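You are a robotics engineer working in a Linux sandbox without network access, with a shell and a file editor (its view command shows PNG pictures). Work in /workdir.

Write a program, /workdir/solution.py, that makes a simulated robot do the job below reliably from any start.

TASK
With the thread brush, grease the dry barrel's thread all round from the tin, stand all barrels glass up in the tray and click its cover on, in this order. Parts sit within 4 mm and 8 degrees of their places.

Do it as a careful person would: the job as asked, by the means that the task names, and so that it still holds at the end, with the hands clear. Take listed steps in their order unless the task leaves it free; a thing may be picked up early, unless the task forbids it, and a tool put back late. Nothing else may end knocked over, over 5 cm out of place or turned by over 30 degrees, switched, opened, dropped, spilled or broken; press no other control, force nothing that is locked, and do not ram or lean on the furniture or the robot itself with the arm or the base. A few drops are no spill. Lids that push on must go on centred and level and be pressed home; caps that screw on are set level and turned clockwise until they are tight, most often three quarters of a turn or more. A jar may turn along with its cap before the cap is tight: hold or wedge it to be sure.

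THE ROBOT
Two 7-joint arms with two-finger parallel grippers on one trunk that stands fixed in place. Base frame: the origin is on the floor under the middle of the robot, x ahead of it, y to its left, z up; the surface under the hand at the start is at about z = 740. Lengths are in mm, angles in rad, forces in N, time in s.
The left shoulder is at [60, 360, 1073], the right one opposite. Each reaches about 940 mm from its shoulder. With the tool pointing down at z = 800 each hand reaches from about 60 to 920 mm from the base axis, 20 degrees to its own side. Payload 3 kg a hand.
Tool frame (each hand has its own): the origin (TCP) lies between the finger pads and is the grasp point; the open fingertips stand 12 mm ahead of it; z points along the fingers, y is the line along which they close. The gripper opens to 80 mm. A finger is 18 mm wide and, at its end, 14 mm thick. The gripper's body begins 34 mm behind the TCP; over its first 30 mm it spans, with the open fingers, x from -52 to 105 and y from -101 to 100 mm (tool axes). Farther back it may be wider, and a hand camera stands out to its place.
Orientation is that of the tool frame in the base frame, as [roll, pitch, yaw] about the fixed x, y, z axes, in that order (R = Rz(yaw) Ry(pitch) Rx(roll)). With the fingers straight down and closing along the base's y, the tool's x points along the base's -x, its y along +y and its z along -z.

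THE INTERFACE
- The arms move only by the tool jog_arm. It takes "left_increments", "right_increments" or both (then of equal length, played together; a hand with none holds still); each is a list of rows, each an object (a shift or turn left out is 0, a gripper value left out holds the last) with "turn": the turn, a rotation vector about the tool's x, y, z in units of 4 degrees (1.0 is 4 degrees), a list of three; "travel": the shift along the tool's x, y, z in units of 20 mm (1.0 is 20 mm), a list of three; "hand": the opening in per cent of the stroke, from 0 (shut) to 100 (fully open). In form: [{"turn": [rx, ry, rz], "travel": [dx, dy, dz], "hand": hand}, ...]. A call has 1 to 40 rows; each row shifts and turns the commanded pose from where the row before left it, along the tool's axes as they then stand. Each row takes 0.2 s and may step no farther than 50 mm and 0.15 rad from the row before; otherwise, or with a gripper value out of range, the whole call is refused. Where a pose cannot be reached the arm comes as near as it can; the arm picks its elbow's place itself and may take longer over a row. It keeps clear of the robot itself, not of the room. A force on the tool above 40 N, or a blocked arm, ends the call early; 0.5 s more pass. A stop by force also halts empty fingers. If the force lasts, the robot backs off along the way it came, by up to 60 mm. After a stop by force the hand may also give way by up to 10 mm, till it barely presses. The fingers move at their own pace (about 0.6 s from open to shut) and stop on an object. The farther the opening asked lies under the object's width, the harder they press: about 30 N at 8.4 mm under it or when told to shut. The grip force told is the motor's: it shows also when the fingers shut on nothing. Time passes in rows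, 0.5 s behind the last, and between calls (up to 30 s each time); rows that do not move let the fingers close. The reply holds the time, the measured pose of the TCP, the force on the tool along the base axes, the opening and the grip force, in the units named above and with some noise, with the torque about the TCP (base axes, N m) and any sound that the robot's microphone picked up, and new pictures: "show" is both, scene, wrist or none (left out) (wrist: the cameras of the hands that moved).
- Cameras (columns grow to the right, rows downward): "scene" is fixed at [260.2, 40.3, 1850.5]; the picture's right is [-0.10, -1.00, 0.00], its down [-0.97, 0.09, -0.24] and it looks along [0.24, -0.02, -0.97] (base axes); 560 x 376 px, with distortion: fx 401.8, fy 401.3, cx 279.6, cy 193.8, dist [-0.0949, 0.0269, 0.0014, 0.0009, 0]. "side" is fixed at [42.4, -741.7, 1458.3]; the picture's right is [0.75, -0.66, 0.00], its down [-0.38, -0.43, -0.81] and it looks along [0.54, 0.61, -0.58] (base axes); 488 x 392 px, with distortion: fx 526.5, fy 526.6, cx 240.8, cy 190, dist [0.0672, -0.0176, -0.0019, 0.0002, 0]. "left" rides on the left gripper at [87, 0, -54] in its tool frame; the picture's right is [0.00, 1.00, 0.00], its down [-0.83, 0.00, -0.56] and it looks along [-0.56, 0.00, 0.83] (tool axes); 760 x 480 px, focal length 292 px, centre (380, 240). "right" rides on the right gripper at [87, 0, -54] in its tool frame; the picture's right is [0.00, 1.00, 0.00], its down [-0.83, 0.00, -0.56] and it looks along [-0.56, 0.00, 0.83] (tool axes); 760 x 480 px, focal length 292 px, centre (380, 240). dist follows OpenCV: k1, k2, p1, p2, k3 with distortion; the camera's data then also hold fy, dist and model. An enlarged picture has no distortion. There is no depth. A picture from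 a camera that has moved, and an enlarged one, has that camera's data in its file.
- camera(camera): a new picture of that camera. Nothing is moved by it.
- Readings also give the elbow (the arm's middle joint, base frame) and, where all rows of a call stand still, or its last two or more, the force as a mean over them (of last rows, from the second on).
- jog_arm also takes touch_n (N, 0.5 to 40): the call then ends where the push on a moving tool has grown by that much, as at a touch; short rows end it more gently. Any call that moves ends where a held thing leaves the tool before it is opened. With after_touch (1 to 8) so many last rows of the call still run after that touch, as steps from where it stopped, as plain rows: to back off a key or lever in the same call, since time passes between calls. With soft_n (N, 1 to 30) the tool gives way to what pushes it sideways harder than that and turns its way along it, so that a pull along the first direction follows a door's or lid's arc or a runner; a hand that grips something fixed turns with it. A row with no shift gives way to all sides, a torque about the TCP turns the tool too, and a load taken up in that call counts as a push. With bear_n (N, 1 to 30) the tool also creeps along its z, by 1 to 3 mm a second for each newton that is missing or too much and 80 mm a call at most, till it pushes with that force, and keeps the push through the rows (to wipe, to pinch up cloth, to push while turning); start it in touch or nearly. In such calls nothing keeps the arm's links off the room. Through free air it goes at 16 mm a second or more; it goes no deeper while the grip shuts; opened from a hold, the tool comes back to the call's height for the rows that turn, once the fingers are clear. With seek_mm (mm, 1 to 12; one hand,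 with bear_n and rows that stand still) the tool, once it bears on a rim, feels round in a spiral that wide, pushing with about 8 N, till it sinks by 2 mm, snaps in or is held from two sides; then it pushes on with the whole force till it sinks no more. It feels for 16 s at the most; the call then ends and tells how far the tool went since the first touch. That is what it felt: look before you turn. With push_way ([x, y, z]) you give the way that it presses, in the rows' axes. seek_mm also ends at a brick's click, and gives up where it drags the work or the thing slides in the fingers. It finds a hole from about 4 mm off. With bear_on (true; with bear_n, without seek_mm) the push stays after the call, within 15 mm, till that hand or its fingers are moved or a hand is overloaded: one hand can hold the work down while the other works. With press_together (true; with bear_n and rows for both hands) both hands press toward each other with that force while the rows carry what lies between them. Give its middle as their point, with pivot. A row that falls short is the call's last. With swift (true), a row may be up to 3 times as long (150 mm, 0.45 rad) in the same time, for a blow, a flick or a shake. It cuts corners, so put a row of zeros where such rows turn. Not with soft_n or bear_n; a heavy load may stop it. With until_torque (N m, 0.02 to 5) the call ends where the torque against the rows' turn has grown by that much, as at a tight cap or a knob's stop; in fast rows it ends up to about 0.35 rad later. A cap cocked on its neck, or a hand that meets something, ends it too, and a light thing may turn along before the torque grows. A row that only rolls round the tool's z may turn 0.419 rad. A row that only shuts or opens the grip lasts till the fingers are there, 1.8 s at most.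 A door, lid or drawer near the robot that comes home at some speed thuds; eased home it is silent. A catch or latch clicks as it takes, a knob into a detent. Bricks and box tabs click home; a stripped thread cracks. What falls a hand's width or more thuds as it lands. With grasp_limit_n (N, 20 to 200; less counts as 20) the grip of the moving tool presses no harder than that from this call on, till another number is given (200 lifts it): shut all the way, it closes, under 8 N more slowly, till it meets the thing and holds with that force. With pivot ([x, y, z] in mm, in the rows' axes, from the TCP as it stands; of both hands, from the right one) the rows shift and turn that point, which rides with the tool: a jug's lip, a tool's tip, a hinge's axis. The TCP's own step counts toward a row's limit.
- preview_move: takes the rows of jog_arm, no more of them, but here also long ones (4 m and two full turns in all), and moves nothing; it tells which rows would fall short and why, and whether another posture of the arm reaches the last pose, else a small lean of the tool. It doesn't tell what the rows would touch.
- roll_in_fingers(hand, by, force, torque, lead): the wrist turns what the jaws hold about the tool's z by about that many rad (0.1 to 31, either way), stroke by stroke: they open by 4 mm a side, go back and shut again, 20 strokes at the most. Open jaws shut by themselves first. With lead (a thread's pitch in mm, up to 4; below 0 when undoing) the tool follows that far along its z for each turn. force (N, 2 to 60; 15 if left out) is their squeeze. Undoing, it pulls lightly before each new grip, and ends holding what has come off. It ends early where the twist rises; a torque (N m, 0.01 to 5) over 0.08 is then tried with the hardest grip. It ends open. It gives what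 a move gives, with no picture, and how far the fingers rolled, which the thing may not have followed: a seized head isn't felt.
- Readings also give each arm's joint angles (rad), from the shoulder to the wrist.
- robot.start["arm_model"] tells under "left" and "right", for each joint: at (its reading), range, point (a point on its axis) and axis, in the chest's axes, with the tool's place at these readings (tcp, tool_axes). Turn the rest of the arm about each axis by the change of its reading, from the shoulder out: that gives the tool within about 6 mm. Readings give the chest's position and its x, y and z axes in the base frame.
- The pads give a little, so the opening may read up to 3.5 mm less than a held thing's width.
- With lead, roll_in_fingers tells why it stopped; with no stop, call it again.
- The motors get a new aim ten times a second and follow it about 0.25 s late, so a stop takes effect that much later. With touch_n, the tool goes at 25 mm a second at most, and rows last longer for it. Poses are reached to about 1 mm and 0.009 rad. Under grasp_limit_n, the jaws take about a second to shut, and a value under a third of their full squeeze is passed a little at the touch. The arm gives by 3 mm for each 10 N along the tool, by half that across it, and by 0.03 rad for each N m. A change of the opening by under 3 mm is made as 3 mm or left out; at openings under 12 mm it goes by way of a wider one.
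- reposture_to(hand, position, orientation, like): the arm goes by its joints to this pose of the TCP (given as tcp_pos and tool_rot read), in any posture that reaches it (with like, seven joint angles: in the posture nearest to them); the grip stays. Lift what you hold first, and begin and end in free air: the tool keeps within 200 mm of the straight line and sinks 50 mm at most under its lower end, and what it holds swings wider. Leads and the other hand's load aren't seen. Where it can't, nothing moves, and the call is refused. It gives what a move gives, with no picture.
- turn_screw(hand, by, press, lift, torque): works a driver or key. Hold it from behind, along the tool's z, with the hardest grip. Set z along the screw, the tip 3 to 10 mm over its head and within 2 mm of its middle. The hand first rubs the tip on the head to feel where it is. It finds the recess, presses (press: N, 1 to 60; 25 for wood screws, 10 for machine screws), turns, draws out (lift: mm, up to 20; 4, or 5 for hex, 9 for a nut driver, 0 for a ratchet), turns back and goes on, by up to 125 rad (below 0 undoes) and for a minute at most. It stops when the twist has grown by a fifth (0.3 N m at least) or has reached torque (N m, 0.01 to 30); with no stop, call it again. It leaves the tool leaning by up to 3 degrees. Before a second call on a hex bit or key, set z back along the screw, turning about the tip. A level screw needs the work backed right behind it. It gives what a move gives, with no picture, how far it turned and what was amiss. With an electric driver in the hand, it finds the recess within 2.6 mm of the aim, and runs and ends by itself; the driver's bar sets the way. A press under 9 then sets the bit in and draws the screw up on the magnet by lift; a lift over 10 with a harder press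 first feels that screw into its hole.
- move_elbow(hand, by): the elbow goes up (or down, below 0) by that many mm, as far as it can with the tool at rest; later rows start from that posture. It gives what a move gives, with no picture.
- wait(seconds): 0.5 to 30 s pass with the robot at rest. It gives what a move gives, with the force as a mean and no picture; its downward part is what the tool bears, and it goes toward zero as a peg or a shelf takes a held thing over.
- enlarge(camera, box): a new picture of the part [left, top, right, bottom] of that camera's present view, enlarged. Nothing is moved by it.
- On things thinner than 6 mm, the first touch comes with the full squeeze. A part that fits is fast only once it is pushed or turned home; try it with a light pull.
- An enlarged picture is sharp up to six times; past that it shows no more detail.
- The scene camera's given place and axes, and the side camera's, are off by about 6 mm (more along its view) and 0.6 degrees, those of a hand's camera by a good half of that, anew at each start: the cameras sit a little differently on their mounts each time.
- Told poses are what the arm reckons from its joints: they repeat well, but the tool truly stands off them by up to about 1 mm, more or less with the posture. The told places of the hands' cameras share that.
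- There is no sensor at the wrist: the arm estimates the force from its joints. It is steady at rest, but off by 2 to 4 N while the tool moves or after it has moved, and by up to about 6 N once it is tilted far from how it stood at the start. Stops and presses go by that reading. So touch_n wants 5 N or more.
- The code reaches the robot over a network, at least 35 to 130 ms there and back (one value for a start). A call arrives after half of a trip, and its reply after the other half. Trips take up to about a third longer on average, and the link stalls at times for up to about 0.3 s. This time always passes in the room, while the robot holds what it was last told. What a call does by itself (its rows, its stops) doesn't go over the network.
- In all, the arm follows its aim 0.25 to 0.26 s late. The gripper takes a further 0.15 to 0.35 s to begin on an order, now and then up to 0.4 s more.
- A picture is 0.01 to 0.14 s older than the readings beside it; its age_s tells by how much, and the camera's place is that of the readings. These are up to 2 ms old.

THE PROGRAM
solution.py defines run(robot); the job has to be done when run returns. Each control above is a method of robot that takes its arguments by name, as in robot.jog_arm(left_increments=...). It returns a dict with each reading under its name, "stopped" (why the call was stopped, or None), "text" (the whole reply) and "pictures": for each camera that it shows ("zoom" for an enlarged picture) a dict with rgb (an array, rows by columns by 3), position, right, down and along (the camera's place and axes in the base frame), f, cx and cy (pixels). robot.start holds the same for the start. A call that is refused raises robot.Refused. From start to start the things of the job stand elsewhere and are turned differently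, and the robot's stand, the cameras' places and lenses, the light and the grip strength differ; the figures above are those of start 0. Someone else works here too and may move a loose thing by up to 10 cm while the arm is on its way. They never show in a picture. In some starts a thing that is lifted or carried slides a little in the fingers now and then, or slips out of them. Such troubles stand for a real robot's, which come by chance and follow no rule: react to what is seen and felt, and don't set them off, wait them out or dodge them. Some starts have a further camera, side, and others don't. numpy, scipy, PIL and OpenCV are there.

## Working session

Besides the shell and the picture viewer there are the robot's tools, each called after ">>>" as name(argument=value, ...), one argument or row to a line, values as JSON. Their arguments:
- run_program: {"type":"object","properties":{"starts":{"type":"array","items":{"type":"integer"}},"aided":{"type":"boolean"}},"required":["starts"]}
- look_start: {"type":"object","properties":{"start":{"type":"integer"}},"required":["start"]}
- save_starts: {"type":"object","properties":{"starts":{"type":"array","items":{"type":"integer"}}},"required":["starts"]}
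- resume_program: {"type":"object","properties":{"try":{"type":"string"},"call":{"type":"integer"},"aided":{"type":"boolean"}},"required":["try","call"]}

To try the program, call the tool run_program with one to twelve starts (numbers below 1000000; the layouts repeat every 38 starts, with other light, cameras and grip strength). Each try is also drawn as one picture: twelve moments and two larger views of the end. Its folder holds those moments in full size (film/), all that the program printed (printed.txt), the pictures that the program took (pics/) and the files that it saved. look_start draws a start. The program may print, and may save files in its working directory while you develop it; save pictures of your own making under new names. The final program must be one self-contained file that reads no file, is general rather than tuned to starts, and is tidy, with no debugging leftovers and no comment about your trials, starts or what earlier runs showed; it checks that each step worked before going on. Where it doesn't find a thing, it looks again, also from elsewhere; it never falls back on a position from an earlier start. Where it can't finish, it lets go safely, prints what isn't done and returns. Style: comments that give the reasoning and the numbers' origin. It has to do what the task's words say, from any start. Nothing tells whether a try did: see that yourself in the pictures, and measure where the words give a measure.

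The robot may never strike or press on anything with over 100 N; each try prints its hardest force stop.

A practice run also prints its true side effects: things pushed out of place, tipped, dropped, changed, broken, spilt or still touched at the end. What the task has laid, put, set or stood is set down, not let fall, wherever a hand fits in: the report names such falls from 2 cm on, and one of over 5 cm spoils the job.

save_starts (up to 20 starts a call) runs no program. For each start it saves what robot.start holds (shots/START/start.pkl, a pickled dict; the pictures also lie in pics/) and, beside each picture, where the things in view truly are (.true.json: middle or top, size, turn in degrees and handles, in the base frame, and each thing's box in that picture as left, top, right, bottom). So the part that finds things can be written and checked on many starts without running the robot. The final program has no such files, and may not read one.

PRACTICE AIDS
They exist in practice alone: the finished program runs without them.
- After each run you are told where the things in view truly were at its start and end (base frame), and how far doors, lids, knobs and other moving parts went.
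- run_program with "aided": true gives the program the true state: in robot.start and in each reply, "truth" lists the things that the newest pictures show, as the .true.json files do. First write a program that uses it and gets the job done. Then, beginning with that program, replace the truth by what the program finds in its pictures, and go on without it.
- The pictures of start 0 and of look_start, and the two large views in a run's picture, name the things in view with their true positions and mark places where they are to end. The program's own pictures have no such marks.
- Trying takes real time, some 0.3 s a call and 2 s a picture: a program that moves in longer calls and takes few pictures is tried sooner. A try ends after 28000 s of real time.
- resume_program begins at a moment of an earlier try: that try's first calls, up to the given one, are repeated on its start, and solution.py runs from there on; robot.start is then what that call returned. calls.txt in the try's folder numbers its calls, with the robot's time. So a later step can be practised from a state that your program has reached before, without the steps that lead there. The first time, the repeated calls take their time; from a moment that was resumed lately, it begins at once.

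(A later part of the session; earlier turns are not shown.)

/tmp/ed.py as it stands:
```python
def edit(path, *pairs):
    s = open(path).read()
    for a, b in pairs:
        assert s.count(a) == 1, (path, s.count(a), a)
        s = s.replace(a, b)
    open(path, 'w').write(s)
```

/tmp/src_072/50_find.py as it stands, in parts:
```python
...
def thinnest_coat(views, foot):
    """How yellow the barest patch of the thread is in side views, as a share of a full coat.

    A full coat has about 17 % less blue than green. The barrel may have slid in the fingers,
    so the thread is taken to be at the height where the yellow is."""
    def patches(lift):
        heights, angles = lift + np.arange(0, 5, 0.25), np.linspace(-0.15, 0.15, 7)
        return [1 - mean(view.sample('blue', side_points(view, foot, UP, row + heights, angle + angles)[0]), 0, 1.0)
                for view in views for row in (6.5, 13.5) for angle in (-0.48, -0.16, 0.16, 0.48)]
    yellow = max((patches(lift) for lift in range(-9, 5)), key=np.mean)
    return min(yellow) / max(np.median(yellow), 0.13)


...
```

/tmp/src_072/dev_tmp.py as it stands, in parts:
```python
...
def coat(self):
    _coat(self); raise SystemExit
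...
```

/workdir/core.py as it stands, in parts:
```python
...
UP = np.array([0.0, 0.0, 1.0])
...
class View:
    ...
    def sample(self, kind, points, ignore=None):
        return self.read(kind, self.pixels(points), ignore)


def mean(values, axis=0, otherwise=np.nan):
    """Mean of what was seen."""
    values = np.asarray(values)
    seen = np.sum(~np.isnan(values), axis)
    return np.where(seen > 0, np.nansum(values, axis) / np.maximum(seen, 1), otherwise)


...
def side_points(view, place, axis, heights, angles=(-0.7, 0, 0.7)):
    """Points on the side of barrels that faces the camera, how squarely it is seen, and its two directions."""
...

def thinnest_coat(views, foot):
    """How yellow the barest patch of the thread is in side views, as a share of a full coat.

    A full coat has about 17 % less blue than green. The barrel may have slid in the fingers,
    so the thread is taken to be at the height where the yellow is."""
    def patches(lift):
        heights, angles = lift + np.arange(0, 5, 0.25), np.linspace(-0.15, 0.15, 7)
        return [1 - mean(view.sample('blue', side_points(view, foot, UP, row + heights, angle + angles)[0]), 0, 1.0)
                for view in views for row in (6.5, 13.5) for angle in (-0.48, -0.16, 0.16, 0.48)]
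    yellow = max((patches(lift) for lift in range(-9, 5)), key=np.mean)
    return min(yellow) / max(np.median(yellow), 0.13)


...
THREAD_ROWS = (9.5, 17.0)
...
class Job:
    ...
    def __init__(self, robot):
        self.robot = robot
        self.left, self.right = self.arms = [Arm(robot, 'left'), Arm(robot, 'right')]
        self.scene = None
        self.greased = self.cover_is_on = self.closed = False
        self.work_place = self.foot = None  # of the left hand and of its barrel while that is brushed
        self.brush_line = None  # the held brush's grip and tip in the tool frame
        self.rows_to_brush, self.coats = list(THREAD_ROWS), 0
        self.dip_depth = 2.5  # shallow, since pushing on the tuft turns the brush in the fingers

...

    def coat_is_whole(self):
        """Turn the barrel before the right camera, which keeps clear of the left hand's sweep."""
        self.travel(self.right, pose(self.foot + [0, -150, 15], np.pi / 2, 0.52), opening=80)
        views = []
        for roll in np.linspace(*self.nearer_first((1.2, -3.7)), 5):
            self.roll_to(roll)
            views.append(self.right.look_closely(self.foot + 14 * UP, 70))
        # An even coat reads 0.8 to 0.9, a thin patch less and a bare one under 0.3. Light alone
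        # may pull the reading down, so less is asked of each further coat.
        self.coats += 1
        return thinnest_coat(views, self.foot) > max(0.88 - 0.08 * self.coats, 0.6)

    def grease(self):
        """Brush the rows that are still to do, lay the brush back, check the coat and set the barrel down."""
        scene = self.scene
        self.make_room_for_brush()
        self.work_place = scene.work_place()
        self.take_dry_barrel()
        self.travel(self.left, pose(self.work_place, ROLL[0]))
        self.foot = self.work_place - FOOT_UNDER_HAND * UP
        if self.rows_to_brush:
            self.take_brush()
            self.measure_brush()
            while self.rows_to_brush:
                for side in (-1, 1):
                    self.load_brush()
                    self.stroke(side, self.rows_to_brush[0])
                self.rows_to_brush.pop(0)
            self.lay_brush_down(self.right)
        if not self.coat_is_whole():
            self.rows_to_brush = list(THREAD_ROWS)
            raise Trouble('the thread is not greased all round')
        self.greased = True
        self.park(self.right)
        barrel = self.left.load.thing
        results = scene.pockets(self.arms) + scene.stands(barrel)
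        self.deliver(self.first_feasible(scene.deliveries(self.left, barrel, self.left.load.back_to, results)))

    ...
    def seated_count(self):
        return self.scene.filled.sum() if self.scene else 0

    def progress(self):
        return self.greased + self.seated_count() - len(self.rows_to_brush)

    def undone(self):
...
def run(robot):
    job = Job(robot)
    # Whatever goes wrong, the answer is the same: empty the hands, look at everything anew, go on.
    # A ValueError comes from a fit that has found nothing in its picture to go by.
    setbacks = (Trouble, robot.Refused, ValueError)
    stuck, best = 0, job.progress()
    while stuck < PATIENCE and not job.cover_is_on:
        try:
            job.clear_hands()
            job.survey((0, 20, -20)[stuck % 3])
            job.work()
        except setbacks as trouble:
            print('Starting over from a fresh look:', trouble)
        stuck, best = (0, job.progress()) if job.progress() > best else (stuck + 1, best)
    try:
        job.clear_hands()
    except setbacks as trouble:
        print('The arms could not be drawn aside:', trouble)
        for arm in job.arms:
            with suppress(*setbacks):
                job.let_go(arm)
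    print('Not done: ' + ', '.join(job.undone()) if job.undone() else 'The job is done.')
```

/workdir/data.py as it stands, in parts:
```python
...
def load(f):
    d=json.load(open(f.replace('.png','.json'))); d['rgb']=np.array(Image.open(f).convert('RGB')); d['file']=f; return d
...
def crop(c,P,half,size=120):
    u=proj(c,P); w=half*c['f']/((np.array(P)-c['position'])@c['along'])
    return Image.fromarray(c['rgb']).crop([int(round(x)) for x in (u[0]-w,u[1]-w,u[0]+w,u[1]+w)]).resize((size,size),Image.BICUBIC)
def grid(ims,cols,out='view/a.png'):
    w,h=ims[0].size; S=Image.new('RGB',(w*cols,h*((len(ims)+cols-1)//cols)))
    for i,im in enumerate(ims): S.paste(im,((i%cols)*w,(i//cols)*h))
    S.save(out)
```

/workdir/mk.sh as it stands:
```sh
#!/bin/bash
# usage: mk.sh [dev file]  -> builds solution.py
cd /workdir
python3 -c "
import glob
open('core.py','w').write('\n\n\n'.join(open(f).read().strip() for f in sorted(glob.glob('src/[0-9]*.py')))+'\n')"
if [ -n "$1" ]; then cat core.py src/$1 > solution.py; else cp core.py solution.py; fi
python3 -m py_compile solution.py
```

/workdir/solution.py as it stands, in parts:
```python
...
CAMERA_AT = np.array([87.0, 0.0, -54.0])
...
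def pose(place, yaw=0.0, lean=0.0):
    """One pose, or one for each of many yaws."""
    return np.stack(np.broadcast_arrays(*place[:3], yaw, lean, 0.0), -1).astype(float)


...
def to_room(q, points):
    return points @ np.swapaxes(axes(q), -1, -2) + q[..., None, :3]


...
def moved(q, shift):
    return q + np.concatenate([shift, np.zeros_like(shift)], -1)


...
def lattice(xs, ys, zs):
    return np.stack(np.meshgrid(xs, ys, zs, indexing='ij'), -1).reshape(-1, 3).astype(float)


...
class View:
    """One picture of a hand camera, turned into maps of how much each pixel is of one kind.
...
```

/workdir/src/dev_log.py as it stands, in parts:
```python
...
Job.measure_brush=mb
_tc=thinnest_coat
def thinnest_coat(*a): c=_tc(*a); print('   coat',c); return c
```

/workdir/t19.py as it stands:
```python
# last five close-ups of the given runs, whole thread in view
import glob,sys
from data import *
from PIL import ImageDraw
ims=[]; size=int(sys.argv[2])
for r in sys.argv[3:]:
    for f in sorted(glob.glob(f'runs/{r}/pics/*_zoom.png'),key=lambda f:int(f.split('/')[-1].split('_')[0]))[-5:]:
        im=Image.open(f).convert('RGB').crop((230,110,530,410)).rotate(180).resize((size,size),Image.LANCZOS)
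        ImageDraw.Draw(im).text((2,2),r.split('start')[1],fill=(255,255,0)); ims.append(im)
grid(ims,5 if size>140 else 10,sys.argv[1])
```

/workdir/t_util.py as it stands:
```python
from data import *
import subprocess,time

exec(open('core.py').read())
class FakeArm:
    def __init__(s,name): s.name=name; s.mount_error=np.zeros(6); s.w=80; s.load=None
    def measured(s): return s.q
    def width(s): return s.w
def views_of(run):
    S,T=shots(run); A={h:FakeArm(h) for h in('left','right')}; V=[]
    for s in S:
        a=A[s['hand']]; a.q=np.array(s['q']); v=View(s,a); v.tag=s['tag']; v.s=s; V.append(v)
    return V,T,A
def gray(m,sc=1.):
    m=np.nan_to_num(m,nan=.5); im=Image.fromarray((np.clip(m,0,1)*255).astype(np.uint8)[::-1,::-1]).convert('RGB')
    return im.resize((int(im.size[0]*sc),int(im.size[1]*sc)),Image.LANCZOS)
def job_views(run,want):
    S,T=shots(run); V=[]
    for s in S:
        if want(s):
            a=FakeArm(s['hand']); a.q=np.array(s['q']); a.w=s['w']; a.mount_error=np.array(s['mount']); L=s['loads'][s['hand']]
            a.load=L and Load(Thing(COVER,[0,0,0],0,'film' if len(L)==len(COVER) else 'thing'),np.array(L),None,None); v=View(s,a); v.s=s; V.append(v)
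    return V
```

```bash
cd /workdir && cat > t20.py <<'E'
# the filled tray, as seen just before the cover was taken: t20.py RUN start:x,y ...
import sys
from data import *
from PIL import ImageDraw
ims=[]
for a in sys.argv[2:]:
    s,xy=a.split(':'); P=[*map(float,xy.split(',')),785]
    fs=sorted([f for f in glob.glob(f'runs/{sys.argv[1]}_start{s}/pics/*.png') if 'left' in f or 'right' in f],key=lambda f:int(f.split('/')[-1].split('_')[0]))
    im=crop(load(fs[-7]),P,115,210); ImageDraw.Draw(im).text((2,2),s,fill=(255,255,0)); ims.append(im)
grid(ims,6,'view/b.png')
E
python3 t20.py 079 210:738,-118 211:723,-47 212:642,-74 213:686,-126 214:778,-192 215:671,-83 216:712,-194 217:642,-114 218:741,-145 219:744,-24 220:790,-88 221:707,-53
cp -r src /tmp/src_079; python3 - <<'E'
import sys; sys.path.insert(0,'/tmp')
from ed import edit
edit('src/50_find.py',('''def thinnest_coat(views, foot):
    """How yellow the barest patch of the thread is in side views, as a share of a full coat.
''','''def thinnest_coats(views, foot):
    """For the thread's lower and upper half, how yellow the barest patch is, as a share of a full coat.
'''),('''        return [1 - mean(view.sample('blue', side_points(view, foot, UP, row + heights, angle + angles)[0]), 0, 1.0)
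                for view in views for row in (6.5, 13.5) for angle in (-0.48, -0.16, 0.16, 0.48)]
''','''        return [[1 - mean(view.sample('blue', side_points(view, foot, UP, row + heights, angle + angles)[0]), 0, 1.0)
                 for view in views for angle in (-0.48, -0.16, 0.16, 0.48)] for row in (6.5, 13.5)]
'''),("    return min(yellow) / max(np.median(yellow), 0.13)","    return np.min(yellow, 1) / max(np.median(yellow), 0.13)"))
edit('src/70_job.py',("        self.rows_to_brush, self.coats = list(THREAD_ROWS), 0\n","        self.rows_to_brush, self.rows_brushed, self.coats = list(THREAD_ROWS), 0, 0\n"),
("    def coat_is_whole(self):\n","    def thin_rows(self):\n"),
('''        # An even coat reads 0.8 to 0.9, a thin patch less and a bare one under 0.3. Light alone
        # may pull the reading down, so less is asked of each further coat.
        self.coats += 1
        return thinnest_coat(views, self.foot) > max(0.88 - 0.08 * self.coats, 0.6)
''','''        # An even coat reads 0.8 to 0.9 and a thin patch less. Light alone may pull the reading down, so
        # less is asked from the fourth coat on. A bare patch reads under 0.3; it calls for both rows,
        # since a half that is all bare can't be told from the foot or the collar.
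        self.coats += 1
        readings, enough = thinnest_coats(views, self.foot), np.clip(1.04 - 0.08 * self.coats, 0.6, 0.8)
        return [row for row, reading in zip(THREAD_ROWS, readings) if reading < enough or readings.min() < 0.3]
'''),('''                self.rows_to_brush.pop(0)
''','''                self.rows_to_brush.pop(0)
                self.rows_brushed += 1
'''),('''        if not self.coat_is_whole():
            self.rows_to_brush = list(THREAD_ROWS)
''','''        self.rows_to_brush = self.thin_rows()
        if self.rows_to_brush:
'''),('''        return self.greased + self.seated_count() - len(self.rows_to_brush)
''','''        """Rows count for four coats only, so that brushing in vain comes to an end."""
        return self.greased + self.seated_count() + min(self.rows_brushed, 4 * len(THREAD_ROWS))
'''))
edit('src/dev_log.py',("_tc=thinnest_coat\ndef thinnest_coat(*a)","_tc=thinnest_coats\ndef thinnest_coats(*a)"))
E
./mk.sh dev_log.py; awk 'length>120' core.py | wc -l; grep -n "coat_is_whole\|thinnest_coat\b" core.py
```

```text
0
```

View /workdir/view/b.png

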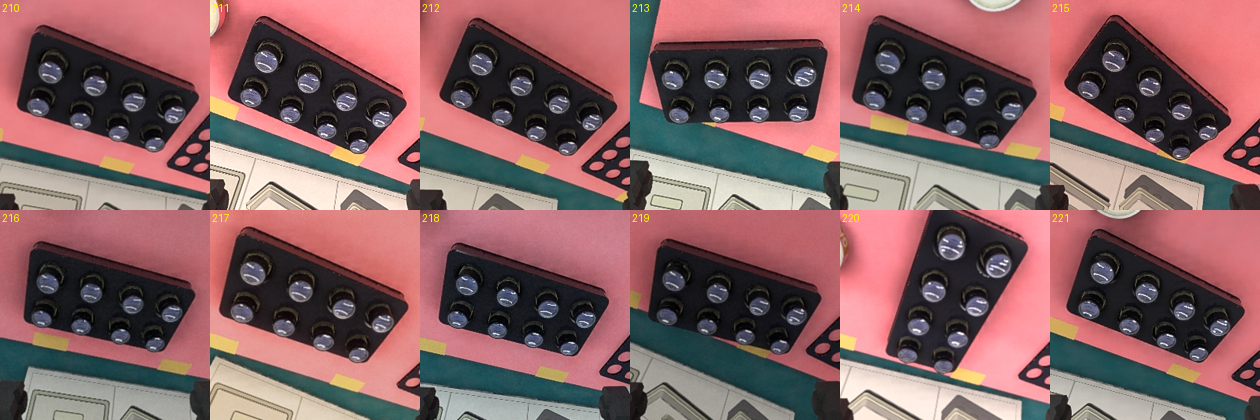

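>>> run_program(
  starts=[219,221],
  aided=true,
)

```text
start 219: the program ran to its end; ended at 1298 s after 624 calls; force stops 0; side effects: none; picture: runs/080_start219/film.png
truly, at the start (base frame, mm): thread brush middle [520.0, -95.0, 774.0], turned 90.0 degrees; dry barrel middle [608.0, -40.0, 770.0], turned 8.0 degrees; small blister tray middle [743.0, -24.0, 763.0], turned -81.0 degrees; finished barrel middle [842.0, 161.0, 752.0], turned 91.0 degrees; finished barrel middle [520.0, 103.0, 770.0], turned 136.0 degrees; finished barrel middle [487.0, -163.0, 770.0], turned -85.0 degrees; finished barrel middle [766.0, 255.0, 770.0], turned 150.0 degrees; finished barrel middle [729.0, -183.0, 770.0], turned 67.0 degrees; finished barrel middle [515.0, 217.0, 770.0], turned 32.0 degrees; finished barrel middle [593.0, 256.0, 770.0], turned 176.0 degrees; small clear cover middle [619.0, -365.0, 762.0], turned -161.0 degrees; grease tin middle [591.0, -122.0, 762.0], turned -92.0 degrees; lot hole plate middle [675.0, 165.0, 754.0], turned -94.0 degrees
truly, at the end (base frame, mm): thread brush middle [521.0, -94.0, 774.0], turned 90.0 degrees; finished barrel middle [779.0, -86.0, 774.0], turned 125.0 degrees; small blister tray middle [745.0, -23.0, 763.0], turned -81.0 degrees; finished barrel middle [734.0, -94.0, 774.0], turned -36.0 degrees; finished barrel middle [765.0, 3.0, 774.0], turned 29.0 degrees; finished barrel middle [712.0, 42.0, 774.0], turned 155.0 degrees; finished barrel middle [727.0, -50.0, 774.0], turned 77.0 degrees; finished barrel middle [771.0, -42.0, 774.0], turned 18.0 degrees; finished barrel middle [720.0, -4.0, 774.0], turned -166.0 degrees; dry barrel middle [758.0, 48.0, 774.0], turned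 -179.0 degrees; small clear cover middle [745.0, -23.0, 790.0], turned -81.0 degrees

start 221: the program ran to its end; ended at 857 s after 431 calls; force stops 0; side effects: none; picture: runs/080_start221/film.png
truly, at the start (base frame, mm): thread brush middle [520.0, -95.0, 774.0], turned 90.0 degrees; dry barrel middle [618.0, 54.0, 770.0], turned -56.0 degrees; small blister tray middle [711.0, -51.0, 763.0], turned -90.0 degrees; finished barrel middle [555.0, 40.0, 770.0], turned -74.0 degrees; finished barrel middle [724.0, 253.0, 770.0], turned -89.0 degrees; finished barrel middle [512.0, 228.0, 770.0], turned 11.0 degrees; finished barrel middle [794.0, -38.0, 770.0], turned 38.0 degrees; finished barrel middle [439.0, -18.0, 758.0], turned 128.0 degrees; finished barrel middle [644.0, 257.0, 770.0], turned -23.0 degrees; finished barrel middle [704.0, 80.0, 770.0], turned 103.0 degrees; small clear cover middle [663.0, -404.0, 762.0], turned 33.0 degrees; grease tin middle [609.0, -141.0, 762.0], turned -88.0 degrees; lot hole plate middle [675.0, 165.0, 754.0], turned -94.0 degrees
truly, at the end (base frame, mm): thread brush middle [521.0, -95.0, 774.0], turned 90.0 degrees; finished barrel middle [733.0, -119.0, 774.0], turned 88.0 degrees; small blister tray middle [711.0, -50.0, 763.0], turned -90.0 degrees; finished barrel middle [689.0, 17.0, 774.0], turned -112.0 degrees; finished barrel middle [687.0, -74.0, 774.0], turned -92.0 degrees; finished barrel middle [732.0, -73.0, 774.0], turned -13.0 degrees; finished barrel middle [688.0, -119.0, 774.0], turned -99.0 degrees; finished barrel middle [733.0, -27.0, 774.0], turned 142.0 degrees; finished barrel middle [688.0, -29.0, 774.0], turned -32.0 degrees; dry barrel middle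 [733.0, 17.0, 774.0], turned -55.0 degrees; small clear cover middle [711.0, -50.0, 790.0], turned 90.0 degrees
```

```bash
cd /workdir && for d in runs/080_*; do echo == $d; grep "coat \|Starting\|REFUSED\|job is\|Not done" $d/out.txt | sed 's/Starting over from a fresh look: /-> /;s/; the commanded.*//' | cut -c1-120; done; python3 t19.py view/a.png 200 080_start219 080_start221
```

```text
== runs/080_start219
-> the left arm did not get there (stopped in row 10 (left hand): the held thing left the tool
-> the left arm did not get there (stopped in row 11 (left hand): the held thing left the tool
-> the right arm did not get there (stopped in row 4 (right hand): the held thing left the tool
-> the brush has turned in the fingers
   coat [0.92745425 0.91077435]
-> the right arm did not get there (stopped in row 6 (right hand): the held thing left the tool
The job is done.
== runs/080_start221
-> the brush has turned in the fingers
-> the left arm did not get there (stopped in row 7 (left hand): the held thing left the tool
   coat [0.91010707 0.91339649]
The job is done.
```

View /workdir/view/a.png

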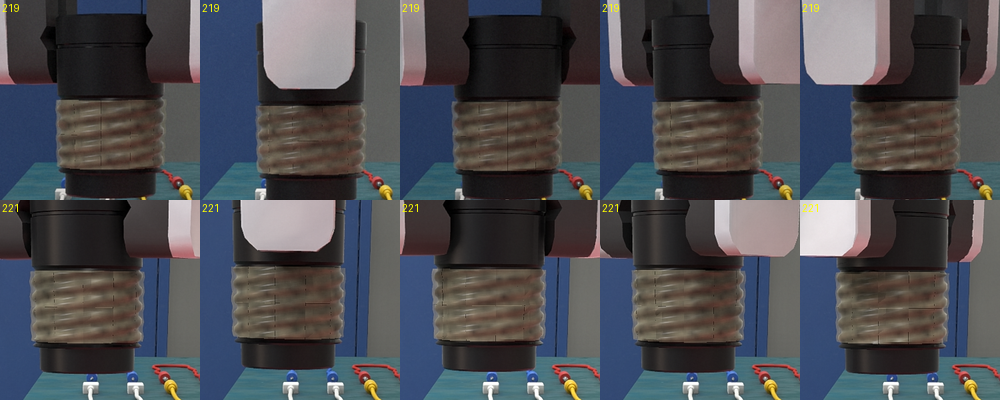

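```bash
cd /workdir && ./mk.sh && md5sum solution.py && grep -c "Spy\|truth" solution.py
python3 - <<'E'
from t_util import *
for r in sorted(glob.glob('runs/079_*')):
    fs=sorted(glob.glob(r+'/pics/*_zoom.png'),key=lambda f:int(f.split('/')[-1].split('_')[0]))[-5:]
    V=[]
    for f in fs:
        s=load(f); a=FakeArm('right'); q=pose((0,0,0),np.pi/2,.52)
        a.q=moved(q,np.array(s['position'])-to_room(q,CAMERA_AT[None])[0]); V.append(View(s,a))
    foot=a.q[:3]-[0,-150,15]
    # the mount error was not logged: centre sideways on the yellow
    def y(dx): return np.mean([mean(v.sample('yellow',foot+lattice(dx+np.linspace(-12,12,25),[0],np.arange(2,22,2))),0,0.) for v in V])
    dx=max(np.arange(-7,7.1,.5),key=y)
    print(r[-3:],thinnest_coats(V,foot+[dx,0,0]).round(2),end='; ')
E
```

```text
4504429c2224e6e3361d54d9d670893e  solution.py
0
210 [0.48 1.07]; 211 [0.95 0.9 ]; 212 [0.75 0.87]; 213 [0.92 0.91]; 214 [0.68 0.97]; 215 [0.8  0.84]; 216 [0.89 0.84]; 217 [-0.19  1.25]; 218 [0.94 0.94]; 219 [0.93 0.76]; 220 [0.21 1.16]; 221 [0.76 0.76]; 
```

```bash
cd /workdir && cat > t21.py <<'E'
# coat readings from the last close-ups of clean runs (mount error not logged: centred on the yellow)
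from t_util import *
import sys
for r in sorted(glob.glob(f'runs/{sys.argv[1]}_*')):
    fs=sorted(glob.glob(r+'/pics/*_zoom.png'),key=lambda f:int(f.split('/')[-1].split('_')[0]))[-5:]
    V=[]
    for f in fs:
        s=load(f); a=FakeArm('right'); q=pose((0,0,0),np.pi/2,.52)
        a.q=moved(q,np.array(s['position'])-to_room(q,CAMERA_AT[None])[0]); V.append(View(s,a))
    foot=a.q[:3]-[0,-150,15]
    def y(d): return np.mean([mean(v.sample('yellow',foot+lattice(d[0]+np.linspace(-12,12,25),[-9],d[1]+np.arange(5,20.1))),0,0.) for v in V])
    dx,dz=max(product(np.arange(-7,7.1),np.arange(-12,13)),key=y)
    print(r[-3:],int(dz),thinnest_coats(V,foot+[dx,0,dz]).round(2),end='; ')
E
python3 t21.py 079
```

```text
210 8 [0.9  0.87]; 211 3 [0.96 0.89]; 212 5 [0.87 0.87]; 213 -5 [0.92 0.91]; 214 5 [0.92 0.93]; 215 3 [0.8  0.84]; 216 -3 [0.9  0.86]; 217 10 [0.81 0.8 ]; 218 -4 [0.92 0.93]; 219 -2 [0.93 0.76]; 220 8 [0.93 0.94]; 221 3 [0.75 0.77]; 
```

```bash
cd /workdir && python3 - <<'E'
from data import *
from PIL import ImageDraw
ims=[]
for r in ('079_start217','072_start202'):
    for f in sorted(glob.glob(f'runs/{r}/pics/*_zoom.png'),key=lambda f:int(f.split('/')[-1].split('_')[0]))[:5]:
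        im=Image.open(f).convert('RGB').crop((230,110,530,410)).rotate(180).resize((170,170),Image.LANCZOS); ImageDraw.Draw(im).text((2,2),r[-3:],fill=(255,255,0)); ims.append(im)
grid(ims,5)
E
python3 - <<'E'
import json,glob,numpy as np
np.set_printoptions(suppress=True,precision=1,linewidth=200)
M=[[l['mount'] for l in json.load(open(f))['log'] if l['hand']=='right'][-1] for f in sorted(glob.glob('/workdir/runs/0[4-8]*/log.json'))]
print(len(M),'calibrated right mount: std',np.std(M,0),'max',np.abs(M).max(0))
E
```

```text
51 calibrated right mount: std [1.7 2.1 3.9 0.2 0.2 0.2] max [ 4.5  5.1 11.2  0.5  0.5  0.5]
```

View /workdir/view/a.png

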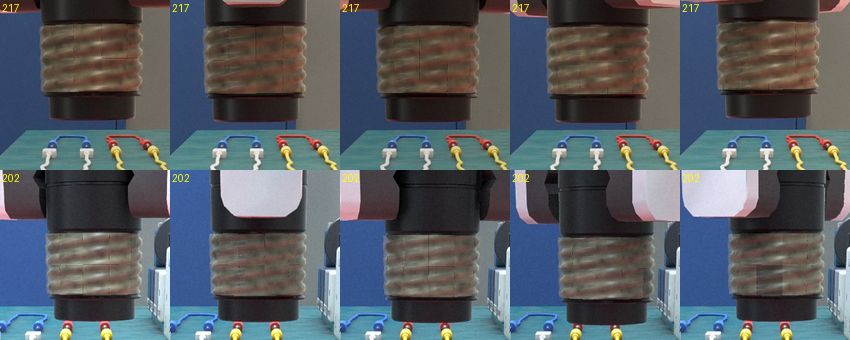

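```bash
cd /workdir && python3 - <<'E'
import sys; sys.path.insert(0,'/tmp')
from ed import edit
edit('src/50_find.py',("range(-9, 5)","range(-9, 10)"),('''The barrel may have slid in the fingers,
    so the thread is taken to be at the height where the yellow is."""''','''The barrel may have slid in the fingers and
    the camera be some mm off, so the thread is taken to be at the height where the yellow is."""'''))
E
./mk.sh; md5sum solution.py; awk 'length>120' solution.py | wc -l; python3 t21.py 072
```

```text
8cd3650e5bbf1417b9ad5145d531471e  solution.py
0
200 -2 [0.94 0.92]; 201 -2 [0.92 0.9 ]; 202 1 [0.9  0.86]; 203 1 [0.87 0.84]; 204 6 [0.92 0.86]; 205 6 [0.91 0.9 ]; 206 6 [0.92 0.87]; 207 0 [0.89 0.87]; 208 3 [0.96 0.92]; 209 -2 [0.91 0.92]; 
```

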